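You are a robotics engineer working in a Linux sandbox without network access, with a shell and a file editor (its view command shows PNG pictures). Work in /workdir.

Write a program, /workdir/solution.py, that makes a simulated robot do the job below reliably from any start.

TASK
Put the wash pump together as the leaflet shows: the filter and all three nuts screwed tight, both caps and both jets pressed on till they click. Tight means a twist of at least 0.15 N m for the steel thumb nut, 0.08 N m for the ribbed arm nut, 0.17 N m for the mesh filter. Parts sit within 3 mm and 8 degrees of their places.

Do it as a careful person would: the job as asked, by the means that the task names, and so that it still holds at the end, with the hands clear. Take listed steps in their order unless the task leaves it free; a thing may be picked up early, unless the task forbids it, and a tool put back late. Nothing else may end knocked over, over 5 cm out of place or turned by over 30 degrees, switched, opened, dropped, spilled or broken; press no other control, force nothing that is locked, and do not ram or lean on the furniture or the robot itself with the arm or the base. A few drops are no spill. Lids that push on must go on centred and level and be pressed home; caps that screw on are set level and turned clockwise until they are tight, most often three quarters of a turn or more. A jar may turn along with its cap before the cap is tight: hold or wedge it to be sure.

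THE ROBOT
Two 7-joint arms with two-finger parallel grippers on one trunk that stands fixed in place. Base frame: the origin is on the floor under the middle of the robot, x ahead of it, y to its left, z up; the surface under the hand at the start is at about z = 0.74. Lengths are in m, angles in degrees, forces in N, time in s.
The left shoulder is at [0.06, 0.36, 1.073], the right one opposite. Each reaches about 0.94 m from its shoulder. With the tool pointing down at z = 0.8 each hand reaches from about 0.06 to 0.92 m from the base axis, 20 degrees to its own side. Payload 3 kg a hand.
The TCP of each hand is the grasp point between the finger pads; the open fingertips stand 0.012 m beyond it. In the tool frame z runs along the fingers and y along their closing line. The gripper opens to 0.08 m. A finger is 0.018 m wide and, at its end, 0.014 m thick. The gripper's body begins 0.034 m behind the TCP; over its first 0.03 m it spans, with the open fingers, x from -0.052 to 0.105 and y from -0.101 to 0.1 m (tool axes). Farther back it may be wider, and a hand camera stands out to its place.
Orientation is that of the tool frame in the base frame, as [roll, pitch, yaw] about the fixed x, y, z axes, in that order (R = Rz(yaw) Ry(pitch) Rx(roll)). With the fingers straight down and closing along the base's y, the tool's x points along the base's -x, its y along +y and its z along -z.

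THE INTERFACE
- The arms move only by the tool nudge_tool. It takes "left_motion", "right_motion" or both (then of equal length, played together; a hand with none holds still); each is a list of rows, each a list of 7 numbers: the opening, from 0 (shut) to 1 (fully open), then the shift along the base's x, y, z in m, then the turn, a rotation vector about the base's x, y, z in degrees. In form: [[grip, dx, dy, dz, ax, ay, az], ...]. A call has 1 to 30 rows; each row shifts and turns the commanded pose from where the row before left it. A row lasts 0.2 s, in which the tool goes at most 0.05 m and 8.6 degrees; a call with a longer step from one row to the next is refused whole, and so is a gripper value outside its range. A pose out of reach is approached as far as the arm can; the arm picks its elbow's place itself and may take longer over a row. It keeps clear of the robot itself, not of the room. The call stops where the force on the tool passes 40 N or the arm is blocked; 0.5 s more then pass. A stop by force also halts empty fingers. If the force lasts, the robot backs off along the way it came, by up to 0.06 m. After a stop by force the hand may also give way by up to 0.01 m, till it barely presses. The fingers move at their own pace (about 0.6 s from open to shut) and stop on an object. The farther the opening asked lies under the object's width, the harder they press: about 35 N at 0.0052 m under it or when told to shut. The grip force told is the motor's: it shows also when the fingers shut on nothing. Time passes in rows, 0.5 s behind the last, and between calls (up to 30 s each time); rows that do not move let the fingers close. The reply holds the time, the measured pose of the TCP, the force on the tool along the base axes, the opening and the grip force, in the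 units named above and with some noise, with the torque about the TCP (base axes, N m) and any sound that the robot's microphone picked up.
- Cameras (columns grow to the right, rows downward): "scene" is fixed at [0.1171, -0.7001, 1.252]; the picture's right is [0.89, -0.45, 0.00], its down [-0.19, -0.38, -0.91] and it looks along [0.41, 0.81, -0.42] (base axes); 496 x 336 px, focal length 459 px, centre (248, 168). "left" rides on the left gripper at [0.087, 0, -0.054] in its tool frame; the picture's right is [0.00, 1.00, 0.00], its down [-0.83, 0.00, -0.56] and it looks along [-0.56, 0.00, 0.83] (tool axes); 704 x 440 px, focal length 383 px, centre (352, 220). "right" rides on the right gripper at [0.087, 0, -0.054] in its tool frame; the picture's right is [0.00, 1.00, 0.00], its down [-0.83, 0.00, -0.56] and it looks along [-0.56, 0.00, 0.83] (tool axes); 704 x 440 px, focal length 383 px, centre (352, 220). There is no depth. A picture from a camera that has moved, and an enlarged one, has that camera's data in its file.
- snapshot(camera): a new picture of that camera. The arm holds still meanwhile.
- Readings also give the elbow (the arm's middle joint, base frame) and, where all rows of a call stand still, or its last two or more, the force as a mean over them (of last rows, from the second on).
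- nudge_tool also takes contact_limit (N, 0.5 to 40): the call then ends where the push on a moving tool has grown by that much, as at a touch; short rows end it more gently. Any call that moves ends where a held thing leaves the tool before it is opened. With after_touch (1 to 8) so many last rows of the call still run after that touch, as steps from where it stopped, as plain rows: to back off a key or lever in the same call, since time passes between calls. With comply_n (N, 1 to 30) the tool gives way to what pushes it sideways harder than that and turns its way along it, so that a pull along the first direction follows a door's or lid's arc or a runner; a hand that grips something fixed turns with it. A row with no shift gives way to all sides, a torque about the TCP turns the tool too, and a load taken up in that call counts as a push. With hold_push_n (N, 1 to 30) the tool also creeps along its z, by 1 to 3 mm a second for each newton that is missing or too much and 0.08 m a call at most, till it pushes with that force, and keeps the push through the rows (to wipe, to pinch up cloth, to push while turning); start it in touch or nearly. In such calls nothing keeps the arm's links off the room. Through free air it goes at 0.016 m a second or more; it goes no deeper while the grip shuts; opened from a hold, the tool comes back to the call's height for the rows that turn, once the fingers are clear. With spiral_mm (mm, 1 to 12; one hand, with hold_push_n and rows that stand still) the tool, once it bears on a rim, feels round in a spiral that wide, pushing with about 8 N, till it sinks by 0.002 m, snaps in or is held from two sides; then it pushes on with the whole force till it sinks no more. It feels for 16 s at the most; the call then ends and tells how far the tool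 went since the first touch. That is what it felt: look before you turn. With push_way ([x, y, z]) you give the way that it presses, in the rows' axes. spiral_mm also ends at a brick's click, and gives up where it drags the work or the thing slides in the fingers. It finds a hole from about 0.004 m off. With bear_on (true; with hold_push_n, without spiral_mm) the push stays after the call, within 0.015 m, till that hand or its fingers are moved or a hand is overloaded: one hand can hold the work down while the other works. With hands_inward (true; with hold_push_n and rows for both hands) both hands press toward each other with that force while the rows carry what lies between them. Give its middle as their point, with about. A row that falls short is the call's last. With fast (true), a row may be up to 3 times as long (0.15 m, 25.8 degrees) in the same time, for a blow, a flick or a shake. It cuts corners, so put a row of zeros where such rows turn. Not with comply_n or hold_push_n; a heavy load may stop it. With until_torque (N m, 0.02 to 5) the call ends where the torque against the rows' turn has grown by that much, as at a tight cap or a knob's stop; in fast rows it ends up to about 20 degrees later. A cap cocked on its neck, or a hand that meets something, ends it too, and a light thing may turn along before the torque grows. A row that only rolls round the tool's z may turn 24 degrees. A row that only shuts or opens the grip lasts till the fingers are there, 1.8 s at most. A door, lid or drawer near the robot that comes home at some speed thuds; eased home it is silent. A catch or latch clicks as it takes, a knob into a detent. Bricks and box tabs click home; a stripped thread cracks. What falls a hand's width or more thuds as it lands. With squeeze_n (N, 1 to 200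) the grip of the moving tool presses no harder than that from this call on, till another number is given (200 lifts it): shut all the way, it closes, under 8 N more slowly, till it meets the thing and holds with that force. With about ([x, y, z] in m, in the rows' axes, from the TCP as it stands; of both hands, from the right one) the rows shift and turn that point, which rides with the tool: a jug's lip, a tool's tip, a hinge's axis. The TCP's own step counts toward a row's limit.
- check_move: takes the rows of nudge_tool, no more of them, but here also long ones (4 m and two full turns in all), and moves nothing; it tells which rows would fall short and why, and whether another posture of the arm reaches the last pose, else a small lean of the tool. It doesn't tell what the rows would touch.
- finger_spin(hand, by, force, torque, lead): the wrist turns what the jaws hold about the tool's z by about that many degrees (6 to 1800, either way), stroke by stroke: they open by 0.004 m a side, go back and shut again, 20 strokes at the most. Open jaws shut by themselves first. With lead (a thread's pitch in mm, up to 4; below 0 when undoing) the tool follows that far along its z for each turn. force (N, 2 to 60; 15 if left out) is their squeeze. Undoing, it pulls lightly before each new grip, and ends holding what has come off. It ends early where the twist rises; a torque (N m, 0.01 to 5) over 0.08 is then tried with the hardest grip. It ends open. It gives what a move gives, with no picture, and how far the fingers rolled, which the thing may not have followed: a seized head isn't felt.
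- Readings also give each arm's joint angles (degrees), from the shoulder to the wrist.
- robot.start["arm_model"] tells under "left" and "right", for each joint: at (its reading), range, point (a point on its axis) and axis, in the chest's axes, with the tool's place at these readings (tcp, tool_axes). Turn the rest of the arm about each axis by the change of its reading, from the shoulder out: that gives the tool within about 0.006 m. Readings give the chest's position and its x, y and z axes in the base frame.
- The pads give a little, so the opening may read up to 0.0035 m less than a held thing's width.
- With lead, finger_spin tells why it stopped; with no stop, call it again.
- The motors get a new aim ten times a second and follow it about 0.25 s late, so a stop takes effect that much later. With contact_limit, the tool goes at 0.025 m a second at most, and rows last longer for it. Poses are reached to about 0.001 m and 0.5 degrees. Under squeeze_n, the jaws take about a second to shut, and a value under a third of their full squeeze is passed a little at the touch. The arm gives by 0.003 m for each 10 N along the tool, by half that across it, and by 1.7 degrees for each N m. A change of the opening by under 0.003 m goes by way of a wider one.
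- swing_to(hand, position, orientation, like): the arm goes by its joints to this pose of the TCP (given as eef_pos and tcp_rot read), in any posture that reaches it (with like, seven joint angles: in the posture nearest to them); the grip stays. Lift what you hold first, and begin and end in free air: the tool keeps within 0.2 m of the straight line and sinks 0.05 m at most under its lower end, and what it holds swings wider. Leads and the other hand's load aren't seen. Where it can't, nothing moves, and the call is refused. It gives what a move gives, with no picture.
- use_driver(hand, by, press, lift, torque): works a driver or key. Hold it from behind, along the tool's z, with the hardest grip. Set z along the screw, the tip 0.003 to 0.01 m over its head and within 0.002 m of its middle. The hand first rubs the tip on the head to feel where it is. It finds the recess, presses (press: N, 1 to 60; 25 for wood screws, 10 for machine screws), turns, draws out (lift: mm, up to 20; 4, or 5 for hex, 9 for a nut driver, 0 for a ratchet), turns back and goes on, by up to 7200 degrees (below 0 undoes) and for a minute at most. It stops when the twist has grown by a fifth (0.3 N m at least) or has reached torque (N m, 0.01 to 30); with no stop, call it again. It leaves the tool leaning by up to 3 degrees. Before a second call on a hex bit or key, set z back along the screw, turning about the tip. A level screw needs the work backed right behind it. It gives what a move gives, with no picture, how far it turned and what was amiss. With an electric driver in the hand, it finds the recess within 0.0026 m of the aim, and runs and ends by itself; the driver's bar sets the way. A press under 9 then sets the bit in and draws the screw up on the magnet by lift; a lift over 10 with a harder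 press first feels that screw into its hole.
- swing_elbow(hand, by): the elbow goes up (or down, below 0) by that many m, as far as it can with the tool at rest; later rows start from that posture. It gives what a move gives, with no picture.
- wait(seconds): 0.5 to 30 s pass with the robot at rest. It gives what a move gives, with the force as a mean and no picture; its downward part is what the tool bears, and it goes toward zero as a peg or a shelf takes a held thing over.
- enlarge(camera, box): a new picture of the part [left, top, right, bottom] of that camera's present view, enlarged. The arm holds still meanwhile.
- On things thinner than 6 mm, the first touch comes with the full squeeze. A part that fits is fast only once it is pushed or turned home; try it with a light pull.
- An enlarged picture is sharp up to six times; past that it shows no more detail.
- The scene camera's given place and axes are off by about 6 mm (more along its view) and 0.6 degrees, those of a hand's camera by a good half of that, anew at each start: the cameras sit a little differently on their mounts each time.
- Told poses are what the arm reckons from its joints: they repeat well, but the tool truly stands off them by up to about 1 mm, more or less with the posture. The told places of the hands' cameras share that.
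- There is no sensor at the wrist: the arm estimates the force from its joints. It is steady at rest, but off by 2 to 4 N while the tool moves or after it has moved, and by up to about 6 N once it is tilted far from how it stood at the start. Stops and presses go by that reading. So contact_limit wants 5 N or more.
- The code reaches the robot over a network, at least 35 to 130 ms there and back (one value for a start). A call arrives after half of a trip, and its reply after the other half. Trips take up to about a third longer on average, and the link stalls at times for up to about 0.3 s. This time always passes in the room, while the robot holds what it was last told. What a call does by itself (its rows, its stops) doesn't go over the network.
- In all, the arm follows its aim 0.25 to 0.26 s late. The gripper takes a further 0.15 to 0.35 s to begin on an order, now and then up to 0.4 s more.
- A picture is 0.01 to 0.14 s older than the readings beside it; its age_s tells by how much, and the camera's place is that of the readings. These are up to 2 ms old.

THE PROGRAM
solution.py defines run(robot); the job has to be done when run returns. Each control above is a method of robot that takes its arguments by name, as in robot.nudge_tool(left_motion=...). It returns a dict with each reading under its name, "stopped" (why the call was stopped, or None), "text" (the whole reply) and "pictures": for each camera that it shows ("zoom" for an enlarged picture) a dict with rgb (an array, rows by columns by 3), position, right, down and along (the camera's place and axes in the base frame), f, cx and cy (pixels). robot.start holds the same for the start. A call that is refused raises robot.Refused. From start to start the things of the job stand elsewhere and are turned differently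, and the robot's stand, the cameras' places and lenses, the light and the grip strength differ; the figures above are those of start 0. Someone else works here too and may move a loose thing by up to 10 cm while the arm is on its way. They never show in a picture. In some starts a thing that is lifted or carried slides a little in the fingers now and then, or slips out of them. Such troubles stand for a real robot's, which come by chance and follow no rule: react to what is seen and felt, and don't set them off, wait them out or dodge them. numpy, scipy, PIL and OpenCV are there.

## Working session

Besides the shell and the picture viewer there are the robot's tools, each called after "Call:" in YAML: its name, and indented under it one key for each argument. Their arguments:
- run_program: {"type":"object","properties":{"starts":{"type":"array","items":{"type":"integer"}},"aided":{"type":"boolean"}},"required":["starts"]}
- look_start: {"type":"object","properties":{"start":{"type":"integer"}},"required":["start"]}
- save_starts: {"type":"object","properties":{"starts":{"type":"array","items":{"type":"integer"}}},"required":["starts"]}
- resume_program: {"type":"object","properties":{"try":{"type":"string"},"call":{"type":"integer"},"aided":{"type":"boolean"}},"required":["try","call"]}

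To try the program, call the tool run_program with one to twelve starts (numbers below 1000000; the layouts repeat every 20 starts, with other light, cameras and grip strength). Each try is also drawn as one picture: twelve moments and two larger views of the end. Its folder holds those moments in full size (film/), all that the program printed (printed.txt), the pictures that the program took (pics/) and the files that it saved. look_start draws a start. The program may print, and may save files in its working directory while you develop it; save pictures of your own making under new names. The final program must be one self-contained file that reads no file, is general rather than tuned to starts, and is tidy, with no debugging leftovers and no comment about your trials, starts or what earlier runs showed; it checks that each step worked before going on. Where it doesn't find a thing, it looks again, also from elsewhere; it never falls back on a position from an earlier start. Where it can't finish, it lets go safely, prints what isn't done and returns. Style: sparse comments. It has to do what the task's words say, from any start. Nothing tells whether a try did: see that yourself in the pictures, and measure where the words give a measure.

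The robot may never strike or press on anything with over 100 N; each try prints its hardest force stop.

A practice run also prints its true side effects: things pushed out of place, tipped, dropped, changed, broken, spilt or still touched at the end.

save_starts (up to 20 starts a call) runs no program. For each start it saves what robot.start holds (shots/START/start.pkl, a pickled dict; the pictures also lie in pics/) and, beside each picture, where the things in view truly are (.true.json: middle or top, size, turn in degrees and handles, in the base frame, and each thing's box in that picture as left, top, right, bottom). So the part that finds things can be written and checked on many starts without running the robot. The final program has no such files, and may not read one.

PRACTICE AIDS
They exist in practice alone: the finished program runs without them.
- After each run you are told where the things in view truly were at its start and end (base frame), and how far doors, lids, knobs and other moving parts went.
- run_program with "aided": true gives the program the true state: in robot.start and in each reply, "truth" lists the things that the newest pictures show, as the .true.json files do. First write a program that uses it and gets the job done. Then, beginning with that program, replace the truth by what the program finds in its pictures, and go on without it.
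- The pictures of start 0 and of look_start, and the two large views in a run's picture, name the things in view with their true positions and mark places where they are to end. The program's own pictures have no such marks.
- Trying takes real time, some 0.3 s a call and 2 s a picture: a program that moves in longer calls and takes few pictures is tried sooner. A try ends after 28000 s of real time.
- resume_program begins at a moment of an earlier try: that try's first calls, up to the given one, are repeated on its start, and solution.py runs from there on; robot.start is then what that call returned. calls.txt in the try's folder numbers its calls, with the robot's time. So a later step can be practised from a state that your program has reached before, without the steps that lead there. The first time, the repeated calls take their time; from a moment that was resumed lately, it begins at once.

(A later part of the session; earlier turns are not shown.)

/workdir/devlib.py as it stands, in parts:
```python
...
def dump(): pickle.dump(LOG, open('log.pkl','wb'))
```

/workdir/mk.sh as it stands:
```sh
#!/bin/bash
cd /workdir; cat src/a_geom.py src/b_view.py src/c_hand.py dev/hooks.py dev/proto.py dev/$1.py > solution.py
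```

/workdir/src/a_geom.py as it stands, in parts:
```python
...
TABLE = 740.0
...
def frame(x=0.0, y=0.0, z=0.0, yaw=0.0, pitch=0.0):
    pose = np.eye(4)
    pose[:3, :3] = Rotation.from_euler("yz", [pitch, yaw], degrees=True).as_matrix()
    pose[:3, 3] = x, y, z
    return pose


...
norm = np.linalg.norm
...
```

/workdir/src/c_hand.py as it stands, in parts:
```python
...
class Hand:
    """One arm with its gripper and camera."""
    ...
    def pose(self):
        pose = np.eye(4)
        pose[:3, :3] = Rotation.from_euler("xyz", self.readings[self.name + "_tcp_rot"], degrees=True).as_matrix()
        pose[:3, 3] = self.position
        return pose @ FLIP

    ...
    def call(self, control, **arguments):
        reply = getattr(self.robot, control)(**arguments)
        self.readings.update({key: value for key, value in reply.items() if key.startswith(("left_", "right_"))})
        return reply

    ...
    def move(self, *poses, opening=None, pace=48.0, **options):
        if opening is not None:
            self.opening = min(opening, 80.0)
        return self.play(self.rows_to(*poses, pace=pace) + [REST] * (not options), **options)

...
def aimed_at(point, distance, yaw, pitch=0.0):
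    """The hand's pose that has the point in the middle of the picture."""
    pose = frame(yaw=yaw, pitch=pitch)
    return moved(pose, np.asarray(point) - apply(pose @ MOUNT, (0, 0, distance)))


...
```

```bash
cd /workdir; cat runs/017_start0/printed.txt | cut -c1-300
```

```text
valve on table (548.52 181.05 739.48 | -0.01 0.00 37.0) 0.84
  down [723] t541.9 (550.30 180.90 803.20 | -0.12 0.19 -30.1) gap 26.0 gf 0 F[1.5, 0.6, -1.1] T[0.12, -0.16, -0.01] stop= ['']
  shut [726] t555.2 (550.30 180.80 803.20 | -0.04 0.14 -30.1) gap 0.0 gf 6 F[1.0, 0.6, -0.3] T[0.12, -0.14, -0.06] stop= ['stops so far: 1, the hardest at 40 N']
  in hand (-1.56 0.00 -63.72 | 0.09 -0.10 67.1) -> (-2.65 0.50 -64.43 | 0.09 -0.15 67.1) 0.12 gap 0.0
  housing (499.89 53.04 739.46 | -0.10 0.02 -86.0) 0.79
  in hand (-2.65 0.50 -64.43 | 0.09 -0.15 67.1) -> (-2.66 0.35 -64.34 | 0.12 -0.14 67.1) 0.04 gap 0.0
  over (61.08 41.98 41.13 | 0.20 0.25 93.1)
  lower (61.94 42.12 14.73 | 0.20 0.25 93.1) [735] t563.6 (547.30 -8.50 818.60 | 0.22 0.01 -60.0) gap 0.0 gf 6 F[0.7, 0.8, 0.4] T[0.0, -0.14, 0.09] stop= ['stops so far: 1, the hardest at 40 N']
[(-86.0, 0.74, 0), (37.0, 0.74, 0)]
  open [737] t564.9 (547.30 -8.40 818.70 | 0.22 0.01 -60.0) gap 15.0 gf 0 F[1.4, 0.7, 0.7] T[0.0, -0.03, 0.09] stop= ['stops so far: 1, the hardest at 40 N']
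  left at (61.93 41.98 20.08 | 0.38 0.22 93.1) 0.18
[(-86.0, 0.74, 0), (37.0, 0.74, 0)]
valve cap on table (630.24 94.89 739.39 | 0.01 0.02 -177.0) 0.78
  down [746] t541.9 (630.30 95.20 761.80 | 0.07 -0.27 -29.8) gap 47.1 gf 0 F[1.1, -0.9, 0.0] T[0.1, -0.06, -0.02] stop= ['']
  shut [749] t573.9 (630.10 95.00 761.30 | 0.12 -0.19 -29.8) gap 30.3 gf 21 F[1.8, -0.9, 0.6] T[0.19, -0.06, -0.08] stop= ['stops so far: 1, the hardest at 40 N']
  in hand (0.14 0.00 -21.91 | -0.20 0.12 -147.2) -> (1.43 -0.38 -23.23 | -0.40 0.94 -147.2) 0.68 gap 30.3
  housing (499.87 53.00 739.11 | -0.32 -0.04 -85.9) 0.81
  in hand (1.43 -0.38 -23.23 | -0.40 0.94 -147.2) -> (1.17 -0.49 -23.09 | -0.40 1.38 -147.2) 0.65 gap 30.3
  over (61.76 41.65 56.97 | -0.05 0.39 -121.3)
  lower (62.66 42.55 31.35 | -0.31 0.71 -121.4) [773] t583.2 (546.30 -4.80 793.90 | -0.63 -0.71 -60.1) gap 30.3 gf 21 F[2.8, -1.6, 0.6] T[0.11, 0.05, -0.05] stop=stopped in row 16 (left hand): the force on the tool changed by as much as was asked; the commanded pose now l ['stops so far: 1, the hard
[(-86.0, 0.74, 0), (153.0, 0.772, 1)]
0 (62.61 42.23 31.15 | -0.36 0.80 -121.5) [779] t584.6 (546.00 -4.80 793.70 | -0.55 -0.66 -60.2) gap 30.3 gf 21 F[4.3, -1.8, 0.9] T[0.23, 0.16, -0.16] stop= ['stops so far: 1, the hardest at 40 N']
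1 (62.32 42.34 30.84 | -0.35 1.02 -121.5) [784] t585.8 (546.10 -4.60 793.40 | -0.32 -0.65 -60.2) gap 30.3 gf 21 F[4.4, -3.4, 2.1] T[0.3, 0.22, -0.04] stop= ['stops so far: 1, the hardest at 40 N']
2 (62.38 42.32 30.04 | -0.40 1.11 -121.5) [789] t587.1 (546.10 -4.70 792.60 | -0.24 -0.60 -60.2) gap 30.3 gf 21 F[3.5, -2.3, 5.1] T[0.35, 0.21, -0.14] stop= ['stops so far: 1, the hardest at 40 N']
3 (62.28 42.33 30.04 | -0.40 1.11 -121.5) [793] t588.3 (546.10 -4.60 792.60 | -0.24 -0.60 -60.2) gap 30.3 gf 21 F[3.1, -1.7, 6.0] T[0.41, 0.22, -0.14] stop= ['stops so far: 1, the hardest at 40 N']
4 (62.39 42.42 30.04 | -0.40 1.11 -121.5) [798] t589.5 (546.20 -4.70 792.60 | -0.24 -0.60 -60.2) gap 30.3 gf 21 F[2.1, -0.8, 8.3] T[0.39, 0.17, -0.13] stop= ['stops so far: 1, the hardest at 40 N']
5 (62.38 42.56 29.94 | -0.31 1.15 -121.4) [803] t590.7 (546.30 -4.70 792.50 | -0.18 -0.68 -60.1) gap 30.3 gf 21 F[0.9, -1.4, 10.7] T[0.48, 0.11, -0.12] stop= ['stops so far: 1, the hardest at 40 N']
6 (62.63 42.76 29.84 | -0.26 1.06 -121.4) [808] t592.0 (546.50 -4.90 792.40 | -0.27 -0.73 -60.1) gap 30.3 gf 21 F[0.2, -0.9, 13.0] T[0.41, 0.1, -0.09] stop= ['stops so far: 1, the hardest at 40 N']
7 (60.33 42.05 28.54 | -0.66 1.43 -121.2) [813] t593.2 (545.80 -2.80 791.10 | 0.06 -0.31 -60.0) gap 30.4 gf 21 F[-6.2, 11.5, 18.5] T[-0.02, -0.07, -0.04] stop= ['heard: snap', 'stops so far: 1, the hardest at 40 N']
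  open [819] t595.2 (545.60 -1.80 791.10 | -0.02 -0.36 -59.9) gap 36.3 gf 0 F[-2.5, 0.5, 0.5] T[0.12, -0.53, 0.04] stop= ['stops so far: 1, the hardest at 40 N']
  left at (61.93 42.24 29.54 | -0.52 0.43 -121.2) 0.29
[(-86.0, 0.74, 0), (154.0, 0.77, 0)]
filter on table (491.18 -109.95 739.94 | 0.02 -0.01 -57.0) 0.66
  down [836] t541.9 (491.30 -110.40 785.60 | 0.04 -0.14 59.9) gap 67.9 gf 0 F[2.8, -0.6, -1.3] T[0.18, 0.31, -0.03] stop= ['']
  shut [839] t608.2 (491.20 -110.50 785.50 | 0.04 -0.14 59.9) gap 51.3 gf 17 F[3.0, -0.7, -1.5] T[0.14, 0.32, 0.04] stop= ['stops so far: 1, the hardest at 40 N']
  in hand (0.39 0.00 -45.56 | 0.10 0.08 -116.9) -> (0.71 0.32 -44.99 | 0.05 -0.14 -116.9) 0.67 gap 51.3
  housing (500.36 56.64 739.75 | -0.53 -0.21 -86.3) 0.58
  in hand (0.71 0.32 -44.99 | 0.05 -0.14 -116.9) -> (0.68 0.33 -44.87 | 0.09 -0.21 -116.9) 0.63 gap 51.3
  over (55.98 -23.74 33.12 | -0.25 0.74 89.6)
  lower (54.88 -23.94 13.53 | -0.25 0.74 89.6) [860] t617.5 (480.50 0.00 798.60 | 0.05 -0.09 120.2) gap 51.3 gf 20 F[1.4, 0.0, -2.0] T[-0.03, 0.11, 0.02] stop=stopped in row 13 (right hand): the force on the tool changed by as much as was asked; the commanded pose now  ['stops so far: 1, the hardest
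[(-86.0, 0.74, 0), (3.0, 0.753, 0)]
```

```bash
cd /workdir
cat > solution.py <<'EOF'
import time
def run(robot):
    t0 = time.time()
    for k in range(6):
        s = 1 if k % 2 else -1
        robot.nudge_tool(left_motion=[[1, 0, 0.002 * s, 0, 0, 0, 0]] * 20)
    print('wall', round(t0 % 10000, 1), round(time.time() % 10000, 1))
EOF
```

```text
(no output)
```

Call:
run_program:
  starts: [0,1,2,3,4,5,6,7]
  aided: true

```text
start 0: the program ran to its end; ended at 28 s after 6 calls; force stops 0; side effects: none; picture: runs/018_start0/film.png
truly, at the start (base frame, m): pump housing middle [0.512, 0.054, 0.764], turned -87.0 degrees; shaft seal middle [0.574, 0.256, 0.744], turned 44.0 degrees; pump impeller middle [0.638, 0.229, 0.75], turned -102.0 degrees; pump cover middle [0.446, 0.29, 0.778], turned -16.0 degrees; thrust ring middle [0.64, 0.317, 0.745], turned 58.0 degrees; spare spray arm middle [0.34, 0.072, 0.749], turned -59.0 degrees; drain valve middle [0.549, 0.182, 0.757], turned 37.0 degrees; coarse strainer middle [0.4, -0.098, 0.759], turned 111.0 degrees; impeller cap middle [0.528, 0.229, 0.745], turned -134.0 degrees; steel thumb nut middle [0.671, -0.217, 0.749], turned -160.0 degrees; steel thumb nut middle [0.624, -0.064, 0.749], turned -11.0 degrees; ribbed arm nut middle [0.402, -0.179, 0.748], turned 88.0 degrees; spray jet middle [0.341, -0.16, 0.746], turned 159.0 degrees; spray jet middle [0.3, -0.062, 0.746], turned -144.0 degrees; valve cap middle [0.631, 0.095, 0.752], turned -177.0 degrees; mesh filter middle [0.491, -0.11, 0.763], turned -57.0 degrees
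truly, at the end (base frame, m): pump housing middle [0.512, 0.054, 0.764], turned -87.0 degrees; shaft seal middle [0.574, 0.256, 0.744], turned 44.0 degrees; pump impeller middle [0.638, 0.229, 0.75], turned -102.0 degrees; pump cover middle [0.446, 0.29, 0.778], turned -16.0 degrees; thrust ring middle [0.64, 0.317, 0.745], turned 58.0 degrees; spare spray arm middle [0.34, 0.072, 0.749], turned -59.0 degrees; drain valve middle [0.549, 0.182, 0.757], turned 37.0 degrees; coarse strainer middle [0.4, -0.098, 0.759], turned 111.0 degrees; impeller cap middle [0.528, 0.229, 0.745], turned -134.0 degrees; steel thumb nut middle [0.671, -0.217, 0.749], turned -160.0 degrees; steel thumb nut middle [0.624, -0.064, 0.749], turned -11.0 degrees; ribbed arm nut middle [0.402, -0.179, 0.748], turned 88.0 degrees; spray jet middle [0.341, -0.16, 0.746], turned 159.0 degrees; spray jet middle [0.3, -0.062, 0.746], turned -144.0 degrees; valve cap middle [0.631, 0.095, 0.752], turned -177.0 degrees; mesh filter middle [0.491, -0.11, 0.763], turned -57.0 degrees
wall 8100.0 8125.7

start 1: the program ran to its end; ended at 28 s after 6 calls; force stops 0; side effects: none; picture: runs/018_start1/film.png
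truly, at the start (base frame, m): pump housing middle [0.566, -0.104, 0.764], turned -78.0 degrees; shaft seal middle [0.418, 0.201, 0.744], turned -108.0 degrees; pump impeller middle [0.475, 0.063, 0.75], turned -22.0 degrees; pump cover middle [0.553, 0.182, 0.778], turned 138.0 degrees; thrust ring middle [0.331, -0.284, 0.745], turned 134.0 degrees; spare spray arm middle [0.289, 0.182, 0.749], turned -99.0 degrees; drain valve middle [0.614, -0.239, 0.757], turned 147.0 degrees; coarse strainer middle [0.48, -0.321, 0.759], turned 125.0 degrees; impeller cap middle [0.354, -0.034, 0.745], turned -98.0 degrees; steel thumb nut middle [0.409, -0.257, 0.749], turned -118.0 degrees; steel thumb nut middle [0.418, -0.05, 0.749], turned 36.0 degrees; ribbed arm nut middle [0.383, 0.036, 0.748], turned 106.0 degrees; spray jet middle [0.276, -0.183, 0.746], turned 153.0 degrees; spray jet middle [0.576, -0.286, 0.746], turned 123.0 degrees; valve cap middle [0.366, -0.186, 0.752], turned 50.0 degrees; mesh filter middle [0.614, 0.05, 0.763], turned 90.0 degrees
truly, at the end (base frame, m): pump housing middle [0.566, -0.104, 0.764], turned -78.0 degrees; shaft seal middle [0.418, 0.201, 0.744], turned -108.0 degrees; pump impeller middle [0.475, 0.063, 0.75], turned -22.0 degrees; pump cover middle [0.553, 0.182, 0.778], turned 138.0 degrees; thrust ring middle [0.331, -0.284, 0.745], turned 134.0 degrees; spare spray arm middle [0.289, 0.182, 0.749], turned -99.0 degrees; drain valve middle [0.614, -0.239, 0.757], turned 147.0 degrees; coarse strainer middle [0.48, -0.321, 0.759], turned 125.0 degrees; impeller cap middle [0.354, -0.034, 0.745], turned -98.0 degrees; steel thumb nut middle [0.409, -0.257, 0.749], turned -118.0 degrees; steel thumb nut middle [0.418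, -0.05, 0.749], turned 36.0 degrees; ribbed arm nut middle [0.383, 0.036, 0.748], turned 106.0 degrees; spray jet middle [0.276, -0.183, 0.746], turned 153.0 degrees; spray jet middle [0.576, -0.286, 0.746], turned 123.0 degrees; valve cap middle [0.366, -0.186, 0.752], turned 50.0 degrees; mesh filter middle [0.614, 0.05, 0.763], turned 90.0 degrees
wall 8099.9 8125.5

start 2: the program ran to its end; ended at 27 s after 6 calls; force stops 0; side effects: none; picture: runs/018_start2/film.png
truly, at the start (base frame, m): pump housing middle [0.636, 0.07, 0.764], turned -90.0 degrees; shaft seal middle [0.507, 0.058, 0.744], turned -136.0 degrees; pump impeller middle [0.605, 0.385, 0.75], turned -115.0 degrees; pump cover middle [0.606, 0.263, 0.778], turned 88.0 degrees; thrust ring middle [0.366, 0.325, 0.745], turned 73.0 degrees; spare spray arm middle [0.385, 0.181, 0.749], turned -78.0 degrees; drain valve middle [0.761, 0.001, 0.757], turned 148.0 degrees; coarse strainer middle [0.368, 0.028, 0.759], turned -49.0 degrees; impeller cap middle [0.511, 0.23, 0.745], turned 108.0 degrees; steel thumb nut middle [0.39, -0.074, 0.749], turned -52.0 degrees; steel thumb nut middle [0.672, -0.144, 0.749], turned -166.0 degrees; ribbed arm nut middle [0.572, -0.15, 0.748], turned 36.0 degrees; spray jet middle [0.515, -0.023, 0.746], turned 107.0 degrees; spray jet middle [0.759, 0.17, 0.746], turned 67.0 degrees; valve cap middle [0.577, -0.062, 0.752], turned -175.0 degrees; mesh filter middle [0.707, -0.077, 0.763], turned 60.0 degrees
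truly, at the end (base frame, m): pump housing middle [0.636, 0.07, 0.764], turned -90.0 degrees; shaft seal middle [0.507, 0.058, 0.744], turned -136.0 degrees; pump impeller middle [0.605, 0.385, 0.75], turned -115.0 degrees; pump cover middle [0.606, 0.263, 0.778], turned 88.0 degrees; thrust ring middle [0.366, 0.325, 0.745], turned 73.0 degrees; spare spray arm middle [0.385, 0.181, 0.749], turned -78.0 degrees; drain valve middle [0.761, 0.001, 0.757], turned 148.0 degrees; coarse strainer middle [0.368, 0.028, 0.759], turned -49.0 degrees; impeller cap middle [0.511, 0.23, 0.745], turned 108.0 degrees; steel thumb nut middle [0.39, -0.074, 0.749], turned -52.0 degrees; steel thumb nut middle [0.672, -0.144, 0.749], turned -166.0 degrees; ribbed arm nut middle [0.572, -0.15, 0.748], turned 36.0 degrees; spray jet middle [0.515, -0.023, 0.746], turned 107.0 degrees; spray jet middle [0.759, 0.17, 0.746], turned 67.0 degrees; valve cap middle [0.577, -0.062, 0.752], turned -175.0 degrees; mesh filter middle [0.707, -0.077, 0.763], turned 60.0 degrees
wall 8137.1 8157.5

start 3: the program ran to its end; ended at 28 s after 6 calls; force stops 0; side effects: none; picture: runs/018_start3/film.png
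truly, at the start (base frame, m): pump housing middle [0.525, 0.0, 0.764], turned -90.0 degrees; shaft seal middle [0.509, 0.313, 0.744], turned -74.0 degrees; pump impeller middle [0.328, -0.19, 0.75], turned -1.0 degrees; pump cover middle [0.451, 0.155, 0.778], turned 85.0 degrees; thrust ring middle [0.341, 0.137, 0.745], turned -110.0 degrees; spare spray arm middle [0.378, 0.0, 0.749], turned -89.0 degrees; drain valve middle [0.435, -0.13, 0.757], turned 158.0 degrees; coarse strainer middle [0.603, -0.152, 0.759], turned 153.0 degrees; impeller cap middle [0.443, 0.266, 0.745], turned 20.0 degrees; steel thumb nut middle [0.27, -0.096, 0.749], turned -176.0 degrees; steel thumb nut middle [0.392, -0.24, 0.749], turned -29.0 degrees; ribbed arm nut middle [0.338, 0.193, 0.748], turned 92.0 degrees; spray jet middle [0.264, -0.15, 0.746], turned -28.0 degrees; spray jet middle [0.314, 0.054, 0.746], turned 10.0 degrees; valve cap middle [0.617, 0.26, 0.752], turned 4.0 degrees; mesh filter middle [0.494, -0.219, 0.763], turned 8.0 degrees
truly, at the end (base frame, m): pump housing middle [0.525, 0.0, 0.764], turned -90.0 degrees; shaft seal middle [0.509, 0.313, 0.744], turned -74.0 degrees; pump impeller middle [0.328, -0.19, 0.75], turned -1.0 degrees; pump cover middle [0.451, 0.155, 0.778], turned 85.0 degrees; thrust ring middle [0.341, 0.137, 0.745], turned -110.0 degrees; spare spray arm middle [0.378, 0.0, 0.749], turned -89.0 degrees; drain valve middle [0.435, -0.13, 0.757], turned 158.0 degrees; coarse strainer middle [0.603, -0.152, 0.759], turned 153.0 degrees; impeller cap middle [0.443, 0.266, 0.745], turned 20.0 degrees; steel thumb nut middle [0.27, -0.096, 0.749], turned -176.0 degrees; steel thumb nut middle [0.392, -0.24, 0.749], turned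 -29.0 degrees; ribbed arm nut middle [0.338, 0.193, 0.748], turned 92.0 degrees; spray jet middle [0.264, -0.15, 0.746], turned -28.0 degrees; spray jet middle [0.314, 0.054, 0.746], turned 10.0 degrees; valve cap middle [0.617, 0.26, 0.752], turned 4.0 degrees; mesh filter middle [0.494, -0.219, 0.763], turned 8.0 degrees
wall 8099.9 8125.9

start 4: the program ran to its end; ended at 27 s after 6 calls; force stops 0; side effects: none; picture: runs/018_start4/film.png
truly, at the start (base frame, m): pump housing middle [0.479, 0.007, 0.764], turned -171.0 degrees; shaft seal middle [0.546, 0.128, 0.744], turned 13.0 degrees; pump impeller middle [0.588, 0.305, 0.75], turned 159.0 degrees; pump cover middle [0.369, 0.24, 0.778], turned 115.0 degrees; thrust ring middle [0.376, 0.145, 0.745], turned -160.0 degrees; spare spray arm middle [0.289, 0.012, 0.749], turned -111.0 degrees; drain valve middle [0.584, 0.159, 0.757], turned 164.0 degrees; coarse strainer middle [0.617, -0.184, 0.759], turned -88.0 degrees; impeller cap middle [0.479, 0.249, 0.745], turned 53.0 degrees; steel thumb nut middle [0.444, -0.228, 0.749], turned -34.0 degrees; steel thumb nut middle [0.511, -0.126, 0.749], turned -15.0 degrees; ribbed arm nut middle [0.273, -0.252, 0.748], turned 173.0 degrees; spray jet middle [0.388, -0.138, 0.746], turned 107.0 degrees; spray jet middle [0.517, -0.188, 0.746], turned -109.0 degrees; valve cap middle [0.641, -0.022, 0.752], turned 27.0 degrees; mesh filter middle [0.317, -0.183, 0.763], turned -117.0 degrees
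truly, at the end (base frame, m): pump housing middle [0.479, 0.007, 0.764], turned -171.0 degrees; shaft seal middle [0.546, 0.128, 0.744], turned 13.0 degrees; pump impeller middle [0.588, 0.305, 0.75], turned 159.0 degrees; pump cover middle [0.369, 0.24, 0.778], turned 115.0 degrees; thrust ring middle [0.376, 0.145, 0.745], turned -160.0 degrees; spare spray arm middle [0.289, 0.012, 0.749], turned -111.0 degrees; drain valve middle [0.584, 0.159, 0.757], turned 164.0 degrees; coarse strainer middle [0.617, -0.184, 0.759], turned -88.0 degrees; impeller cap middle [0.479, 0.249, 0.745], turned 53.0 degrees; steel thumb nut middle [0.444, -0.228, 0.749], turned -34.0 degrees; steel thumb nut middle [0.511, -0.126, 0.749], turned -15.0 degrees; ribbed arm nut middle [0.273, -0.252, 0.748], turned 173.0 degrees; spray jet middle [0.388, -0.138, 0.746], turned 107.0 degrees; spray jet middle [0.517, -0.188, 0.746], turned -109.0 degrees; valve cap middle [0.641, -0.022, 0.752], turned 27.0 degrees; mesh filter middle [0.317, -0.183, 0.763], turned -117.0 degrees
wall 8139.4 8160.6

start 5: the program ran to its end; ended at 27 s after 6 calls; force stops 0; side effects: none; picture: runs/018_start5/film.png
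truly, at the start (base frame, m): pump housing middle [0.579, -0.022, 0.764], turned -92.0 degrees; shaft seal middle [0.439, 0.053, 0.744], turned 175.0 degrees; pump impeller middle [0.338, 0.034, 0.75], turned -166.0 degrees; pump cover middle [0.667, 0.237, 0.778], turned 20.0 degrees; thrust ring middle [0.489, 0.236, 0.745], turned -87.0 degrees; spare spray arm middle [0.386, -0.083, 0.749], turned -32.0 degrees; drain valve middle [0.565, 0.106, 0.757], turned 101.0 degrees; coarse strainer middle [0.582, -0.276, 0.759], turned -113.0 degrees; impeller cap middle [0.684, -0.101, 0.745], turned 90.0 degrees; steel thumb nut middle [0.429, -0.311, 0.749], turned 92.0 degrees; steel thumb nut middle [0.65, -0.306, 0.749], turned -58.0 degrees; ribbed arm nut middle [0.41, 0.103, 0.748], turned -159.0 degrees; spray jet middle [0.602, -0.167, 0.746], turned -167.0 degrees; spray jet middle [0.534, -0.147, 0.746], turned -131.0 degrees; valve cap middle [0.664, -0.159, 0.752], turned -175.0 degrees; mesh filter middle [0.361, -0.267, 0.763], turned -92.0 degrees
truly, at the end (base frame, m): pump housing middle [0.579, -0.022, 0.764], turned -92.0 degrees; shaft seal middle [0.439, 0.053, 0.744], turned 175.0 degrees; pump impeller middle [0.338, 0.034, 0.75], turned -166.0 degrees; pump cover middle [0.667, 0.237, 0.778], turned 20.0 degrees; thrust ring middle [0.489, 0.236, 0.745], turned -87.0 degrees; spare spray arm middle [0.386, -0.083, 0.749], turned -32.0 degrees; drain valve middle [0.565, 0.106, 0.757], turned 101.0 degrees; coarse strainer middle [0.582, -0.276, 0.759], turned -113.0 degrees; impeller cap middle [0.684, -0.101, 0.745], turned 90.0 degrees; steel thumb nut middle [0.429, -0.311, 0.749], turned 92.0 degrees; steel thumb nut middle [0.65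, -0.306, 0.749], turned -58.0 degrees; ribbed arm nut middle [0.41, 0.103, 0.748], turned -159.0 degrees; spray jet middle [0.602, -0.167, 0.746], turned -167.0 degrees; spray jet middle [0.534, -0.147, 0.746], turned -131.0 degrees; valve cap middle [0.664, -0.159, 0.752], turned -175.0 degrees; mesh filter middle [0.361, -0.267, 0.763], turned -92.0 degrees
wall 8139.5 8159.5

start 6: the program ran to its end; ended at 28 s after 6 calls; force stops 0; side effects: none; picture: runs/018_start6/film.png
truly, at the start (base frame, m): pump housing middle [0.575, -0.1, 0.764], turned -90.0 degrees; shaft seal middle [0.416, -0.043, 0.744], turned -175.0 degrees; pump impeller middle [0.512, 0.061, 0.75], turned -180.0 degrees; pump cover middle [0.603, 0.07, 0.778], turned -1.0 degrees; thrust ring middle [0.445, -0.09, 0.745], turned 103.0 degrees; spare spray arm middle [0.455, -0.257, 0.749], turned -90.0 degrees; drain valve middle [0.685, 0.031, 0.757], turned 122.0 degrees; coarse strainer middle [0.544, -0.354, 0.759], turned -40.0 degrees; impeller cap middle [0.47, 0.196, 0.745], turned -151.0 degrees; steel thumb nut middle [0.349, -0.261, 0.749], turned 161.0 degrees; steel thumb nut middle [0.446, 0.06, 0.749], turned 8.0 degrees; ribbed arm nut middle [0.632, -0.24, 0.748], turned 170.0 degrees; spray jet middle [0.718, -0.304, 0.746], turned -60.0 degrees; spray jet middle [0.313, -0.072, 0.746], turned -38.0 degrees; valve cap middle [0.712, -0.06, 0.752], turned 168.0 degrees; mesh filter middle [0.56, -0.251, 0.763], turned -157.0 degrees
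truly, at the end (base frame, m): pump housing middle [0.575, -0.1, 0.764], turned -90.0 degrees; shaft seal middle [0.416, -0.043, 0.744], turned -175.0 degrees; pump impeller middle [0.512, 0.061, 0.75], turned -180.0 degrees; pump cover middle [0.603, 0.07, 0.778], turned -1.0 degrees; thrust ring middle [0.445, -0.09, 0.745], turned 103.0 degrees; spare spray arm middle [0.455, -0.257, 0.749], turned -90.0 degrees; drain valve middle [0.685, 0.031, 0.757], turned 122.0 degrees; coarse strainer middle [0.544, -0.354, 0.759], turned -40.0 degrees; impeller cap middle [0.47, 0.196, 0.745], turned -151.0 degrees; steel thumb nut middle [0.349, -0.261, 0.749], turned 161.0 degrees; steel thumb nut middle [0.446, 0.06, 0.749], turned 8.0 degrees; ribbed arm nut middle [0.632, -0.24, 0.748], turned 170.0 degrees; spray jet middle [0.718, -0.304, 0.746], turned -60.0 degrees; spray jet middle [0.313, -0.072, 0.746], turned -38.0 degrees; valve cap middle [0.712, -0.06, 0.752], turned 168.0 degrees; mesh filter middle [0.56, -0.251, 0.763], turned -157.0 degrees
wall 8139.9 8160.4

start 7: the program ran to its end; ended at 27 s after 6 calls; force stops 0; side effects: none; picture: runs/018_start7/film.png
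truly, at the start (base frame, m): pump housing middle [0.559, 0.025, 0.764], turned -87.0 degrees; shaft seal middle [0.503, 0.249, 0.744], turned -79.0 degrees; pump impeller middle [0.353, 0.219, 0.75], turned 126.0 degrees; pump cover middle [0.676, 0.219, 0.778], turned -139.0 degrees; thrust ring middle [0.571, 0.22, 0.745], turned 146.0 degrees; spare spray arm middle [0.404, -0.043, 0.749], turned 105.0 degrees; drain valve middle [0.329, 0.025, 0.757], turned -12.0 degrees; coarse strainer middle [0.708, -0.15, 0.759], turned 128.0 degrees; impeller cap middle [0.422, 0.135, 0.745], turned 3.0 degrees; steel thumb nut middle [0.333, -0.245, 0.749], turned 170.0 degrees; steel thumb nut middle [0.598, -0.258, 0.749], turned 134.0 degrees; ribbed arm nut middle [0.434, -0.264, 0.748], turned 87.0 degrees; spray jet middle [0.725, 0.055, 0.746], turned 64.0 degrees; spray jet middle [0.537, -0.199, 0.746], turned -17.0 degrees; valve cap middle [0.674, 0.1, 0.752], turned 109.0 degrees; mesh filter middle [0.577, -0.139, 0.763], turned -94.0 degrees
truly, at the end (base frame, m): pump housing middle [0.559, 0.025, 0.764], turned -87.0 degrees; shaft seal middle [0.503, 0.249, 0.744], turned -79.0 degrees; pump impeller middle [0.353, 0.219, 0.75], turned 126.0 degrees; pump cover middle [0.676, 0.219, 0.778], turned -139.0 degrees; thrust ring middle [0.571, 0.22, 0.745], turned 146.0 degrees; spare spray arm middle [0.404, -0.043, 0.749], turned 105.0 degrees; drain valve middle [0.329, 0.025, 0.757], turned -12.0 degrees; coarse strainer middle [0.708, -0.15, 0.759], turned 128.0 degrees; impeller cap middle [0.422, 0.135, 0.745], turned 3.0 degrees; steel thumb nut middle [0.333, -0.245, 0.749], turned 170.0 degrees; steel thumb nut middle [0.598, -0.258,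 0.749], turned 134.0 degrees; ribbed arm nut middle [0.434, -0.264, 0.748], turned 87.0 degrees; spray jet middle [0.725, 0.055, 0.746], turned 64.0 degrees; spray jet middle [0.537, -0.199, 0.746], turned -17.0 degrees; valve cap middle [0.674, 0.1, 0.752], turned 109.0 degrees; mesh filter middle [0.577, -0.139, 0.763], turned -94.0 degrees
wall 8100.0 8125.4
```

```bash
cd /workdir; for d in $(ls runs | tail -8); do echo $d $(cat runs/$d/printed.txt); done; nproc; uptime
```

```text
018_start0 wall 8100.0 8125.7
018_start1 wall 8099.9 8125.5
018_start2 wall 8137.1 8157.5
018_start3 wall 8099.9 8125.9
018_start4 wall 8139.4 8160.6
018_start5 wall 8139.5 8159.5
018_start6 wall 8139.9 8160.4
018_start7 wall 8100.0 8125.4
2
 17:49:31 up  2:22,  0 users,  load average: 0.00, 0.03, 0.00
```

```bash
cd /workdir
cat > dev/x11.py <<'EOF'

def run(robot):
    readings = dict(robot.start)
    H = {n: Hand(robot, n, readings) for n in ('left', 'right')}
    out = []
    H['left'].move(frame(380, 500, 1060))
    for n in ('right', 'left'):
        h = H[n]
        for x in (740, 570, 400):
            h.move(aimed_at((x, 200 * h.side, TABLE), 420, 0, 22))
            r = h.call('snapshot', camera=n); p = r['pictures'][n]
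            out.append(dict(hand=n, tool=h.pose, gap=h.gap, pic={k: p[k] for k in ('rgb', 'f', 'cx', 'cy')}, truth=r['truth']))
            if norm(h.pose[:3, 3] - aimed_at((x, 200 * h.side, TABLE), 420, 0, 22)[:3, 3]) > 3: print('short', n, x)
        if n == 'right': h.move(frame(380, 500 * h.side, 1060))
    pickle.dump(out, open('survey.pkl', 'wb'))
EOF
./mk.sh x11
```

```text
(no output)
```

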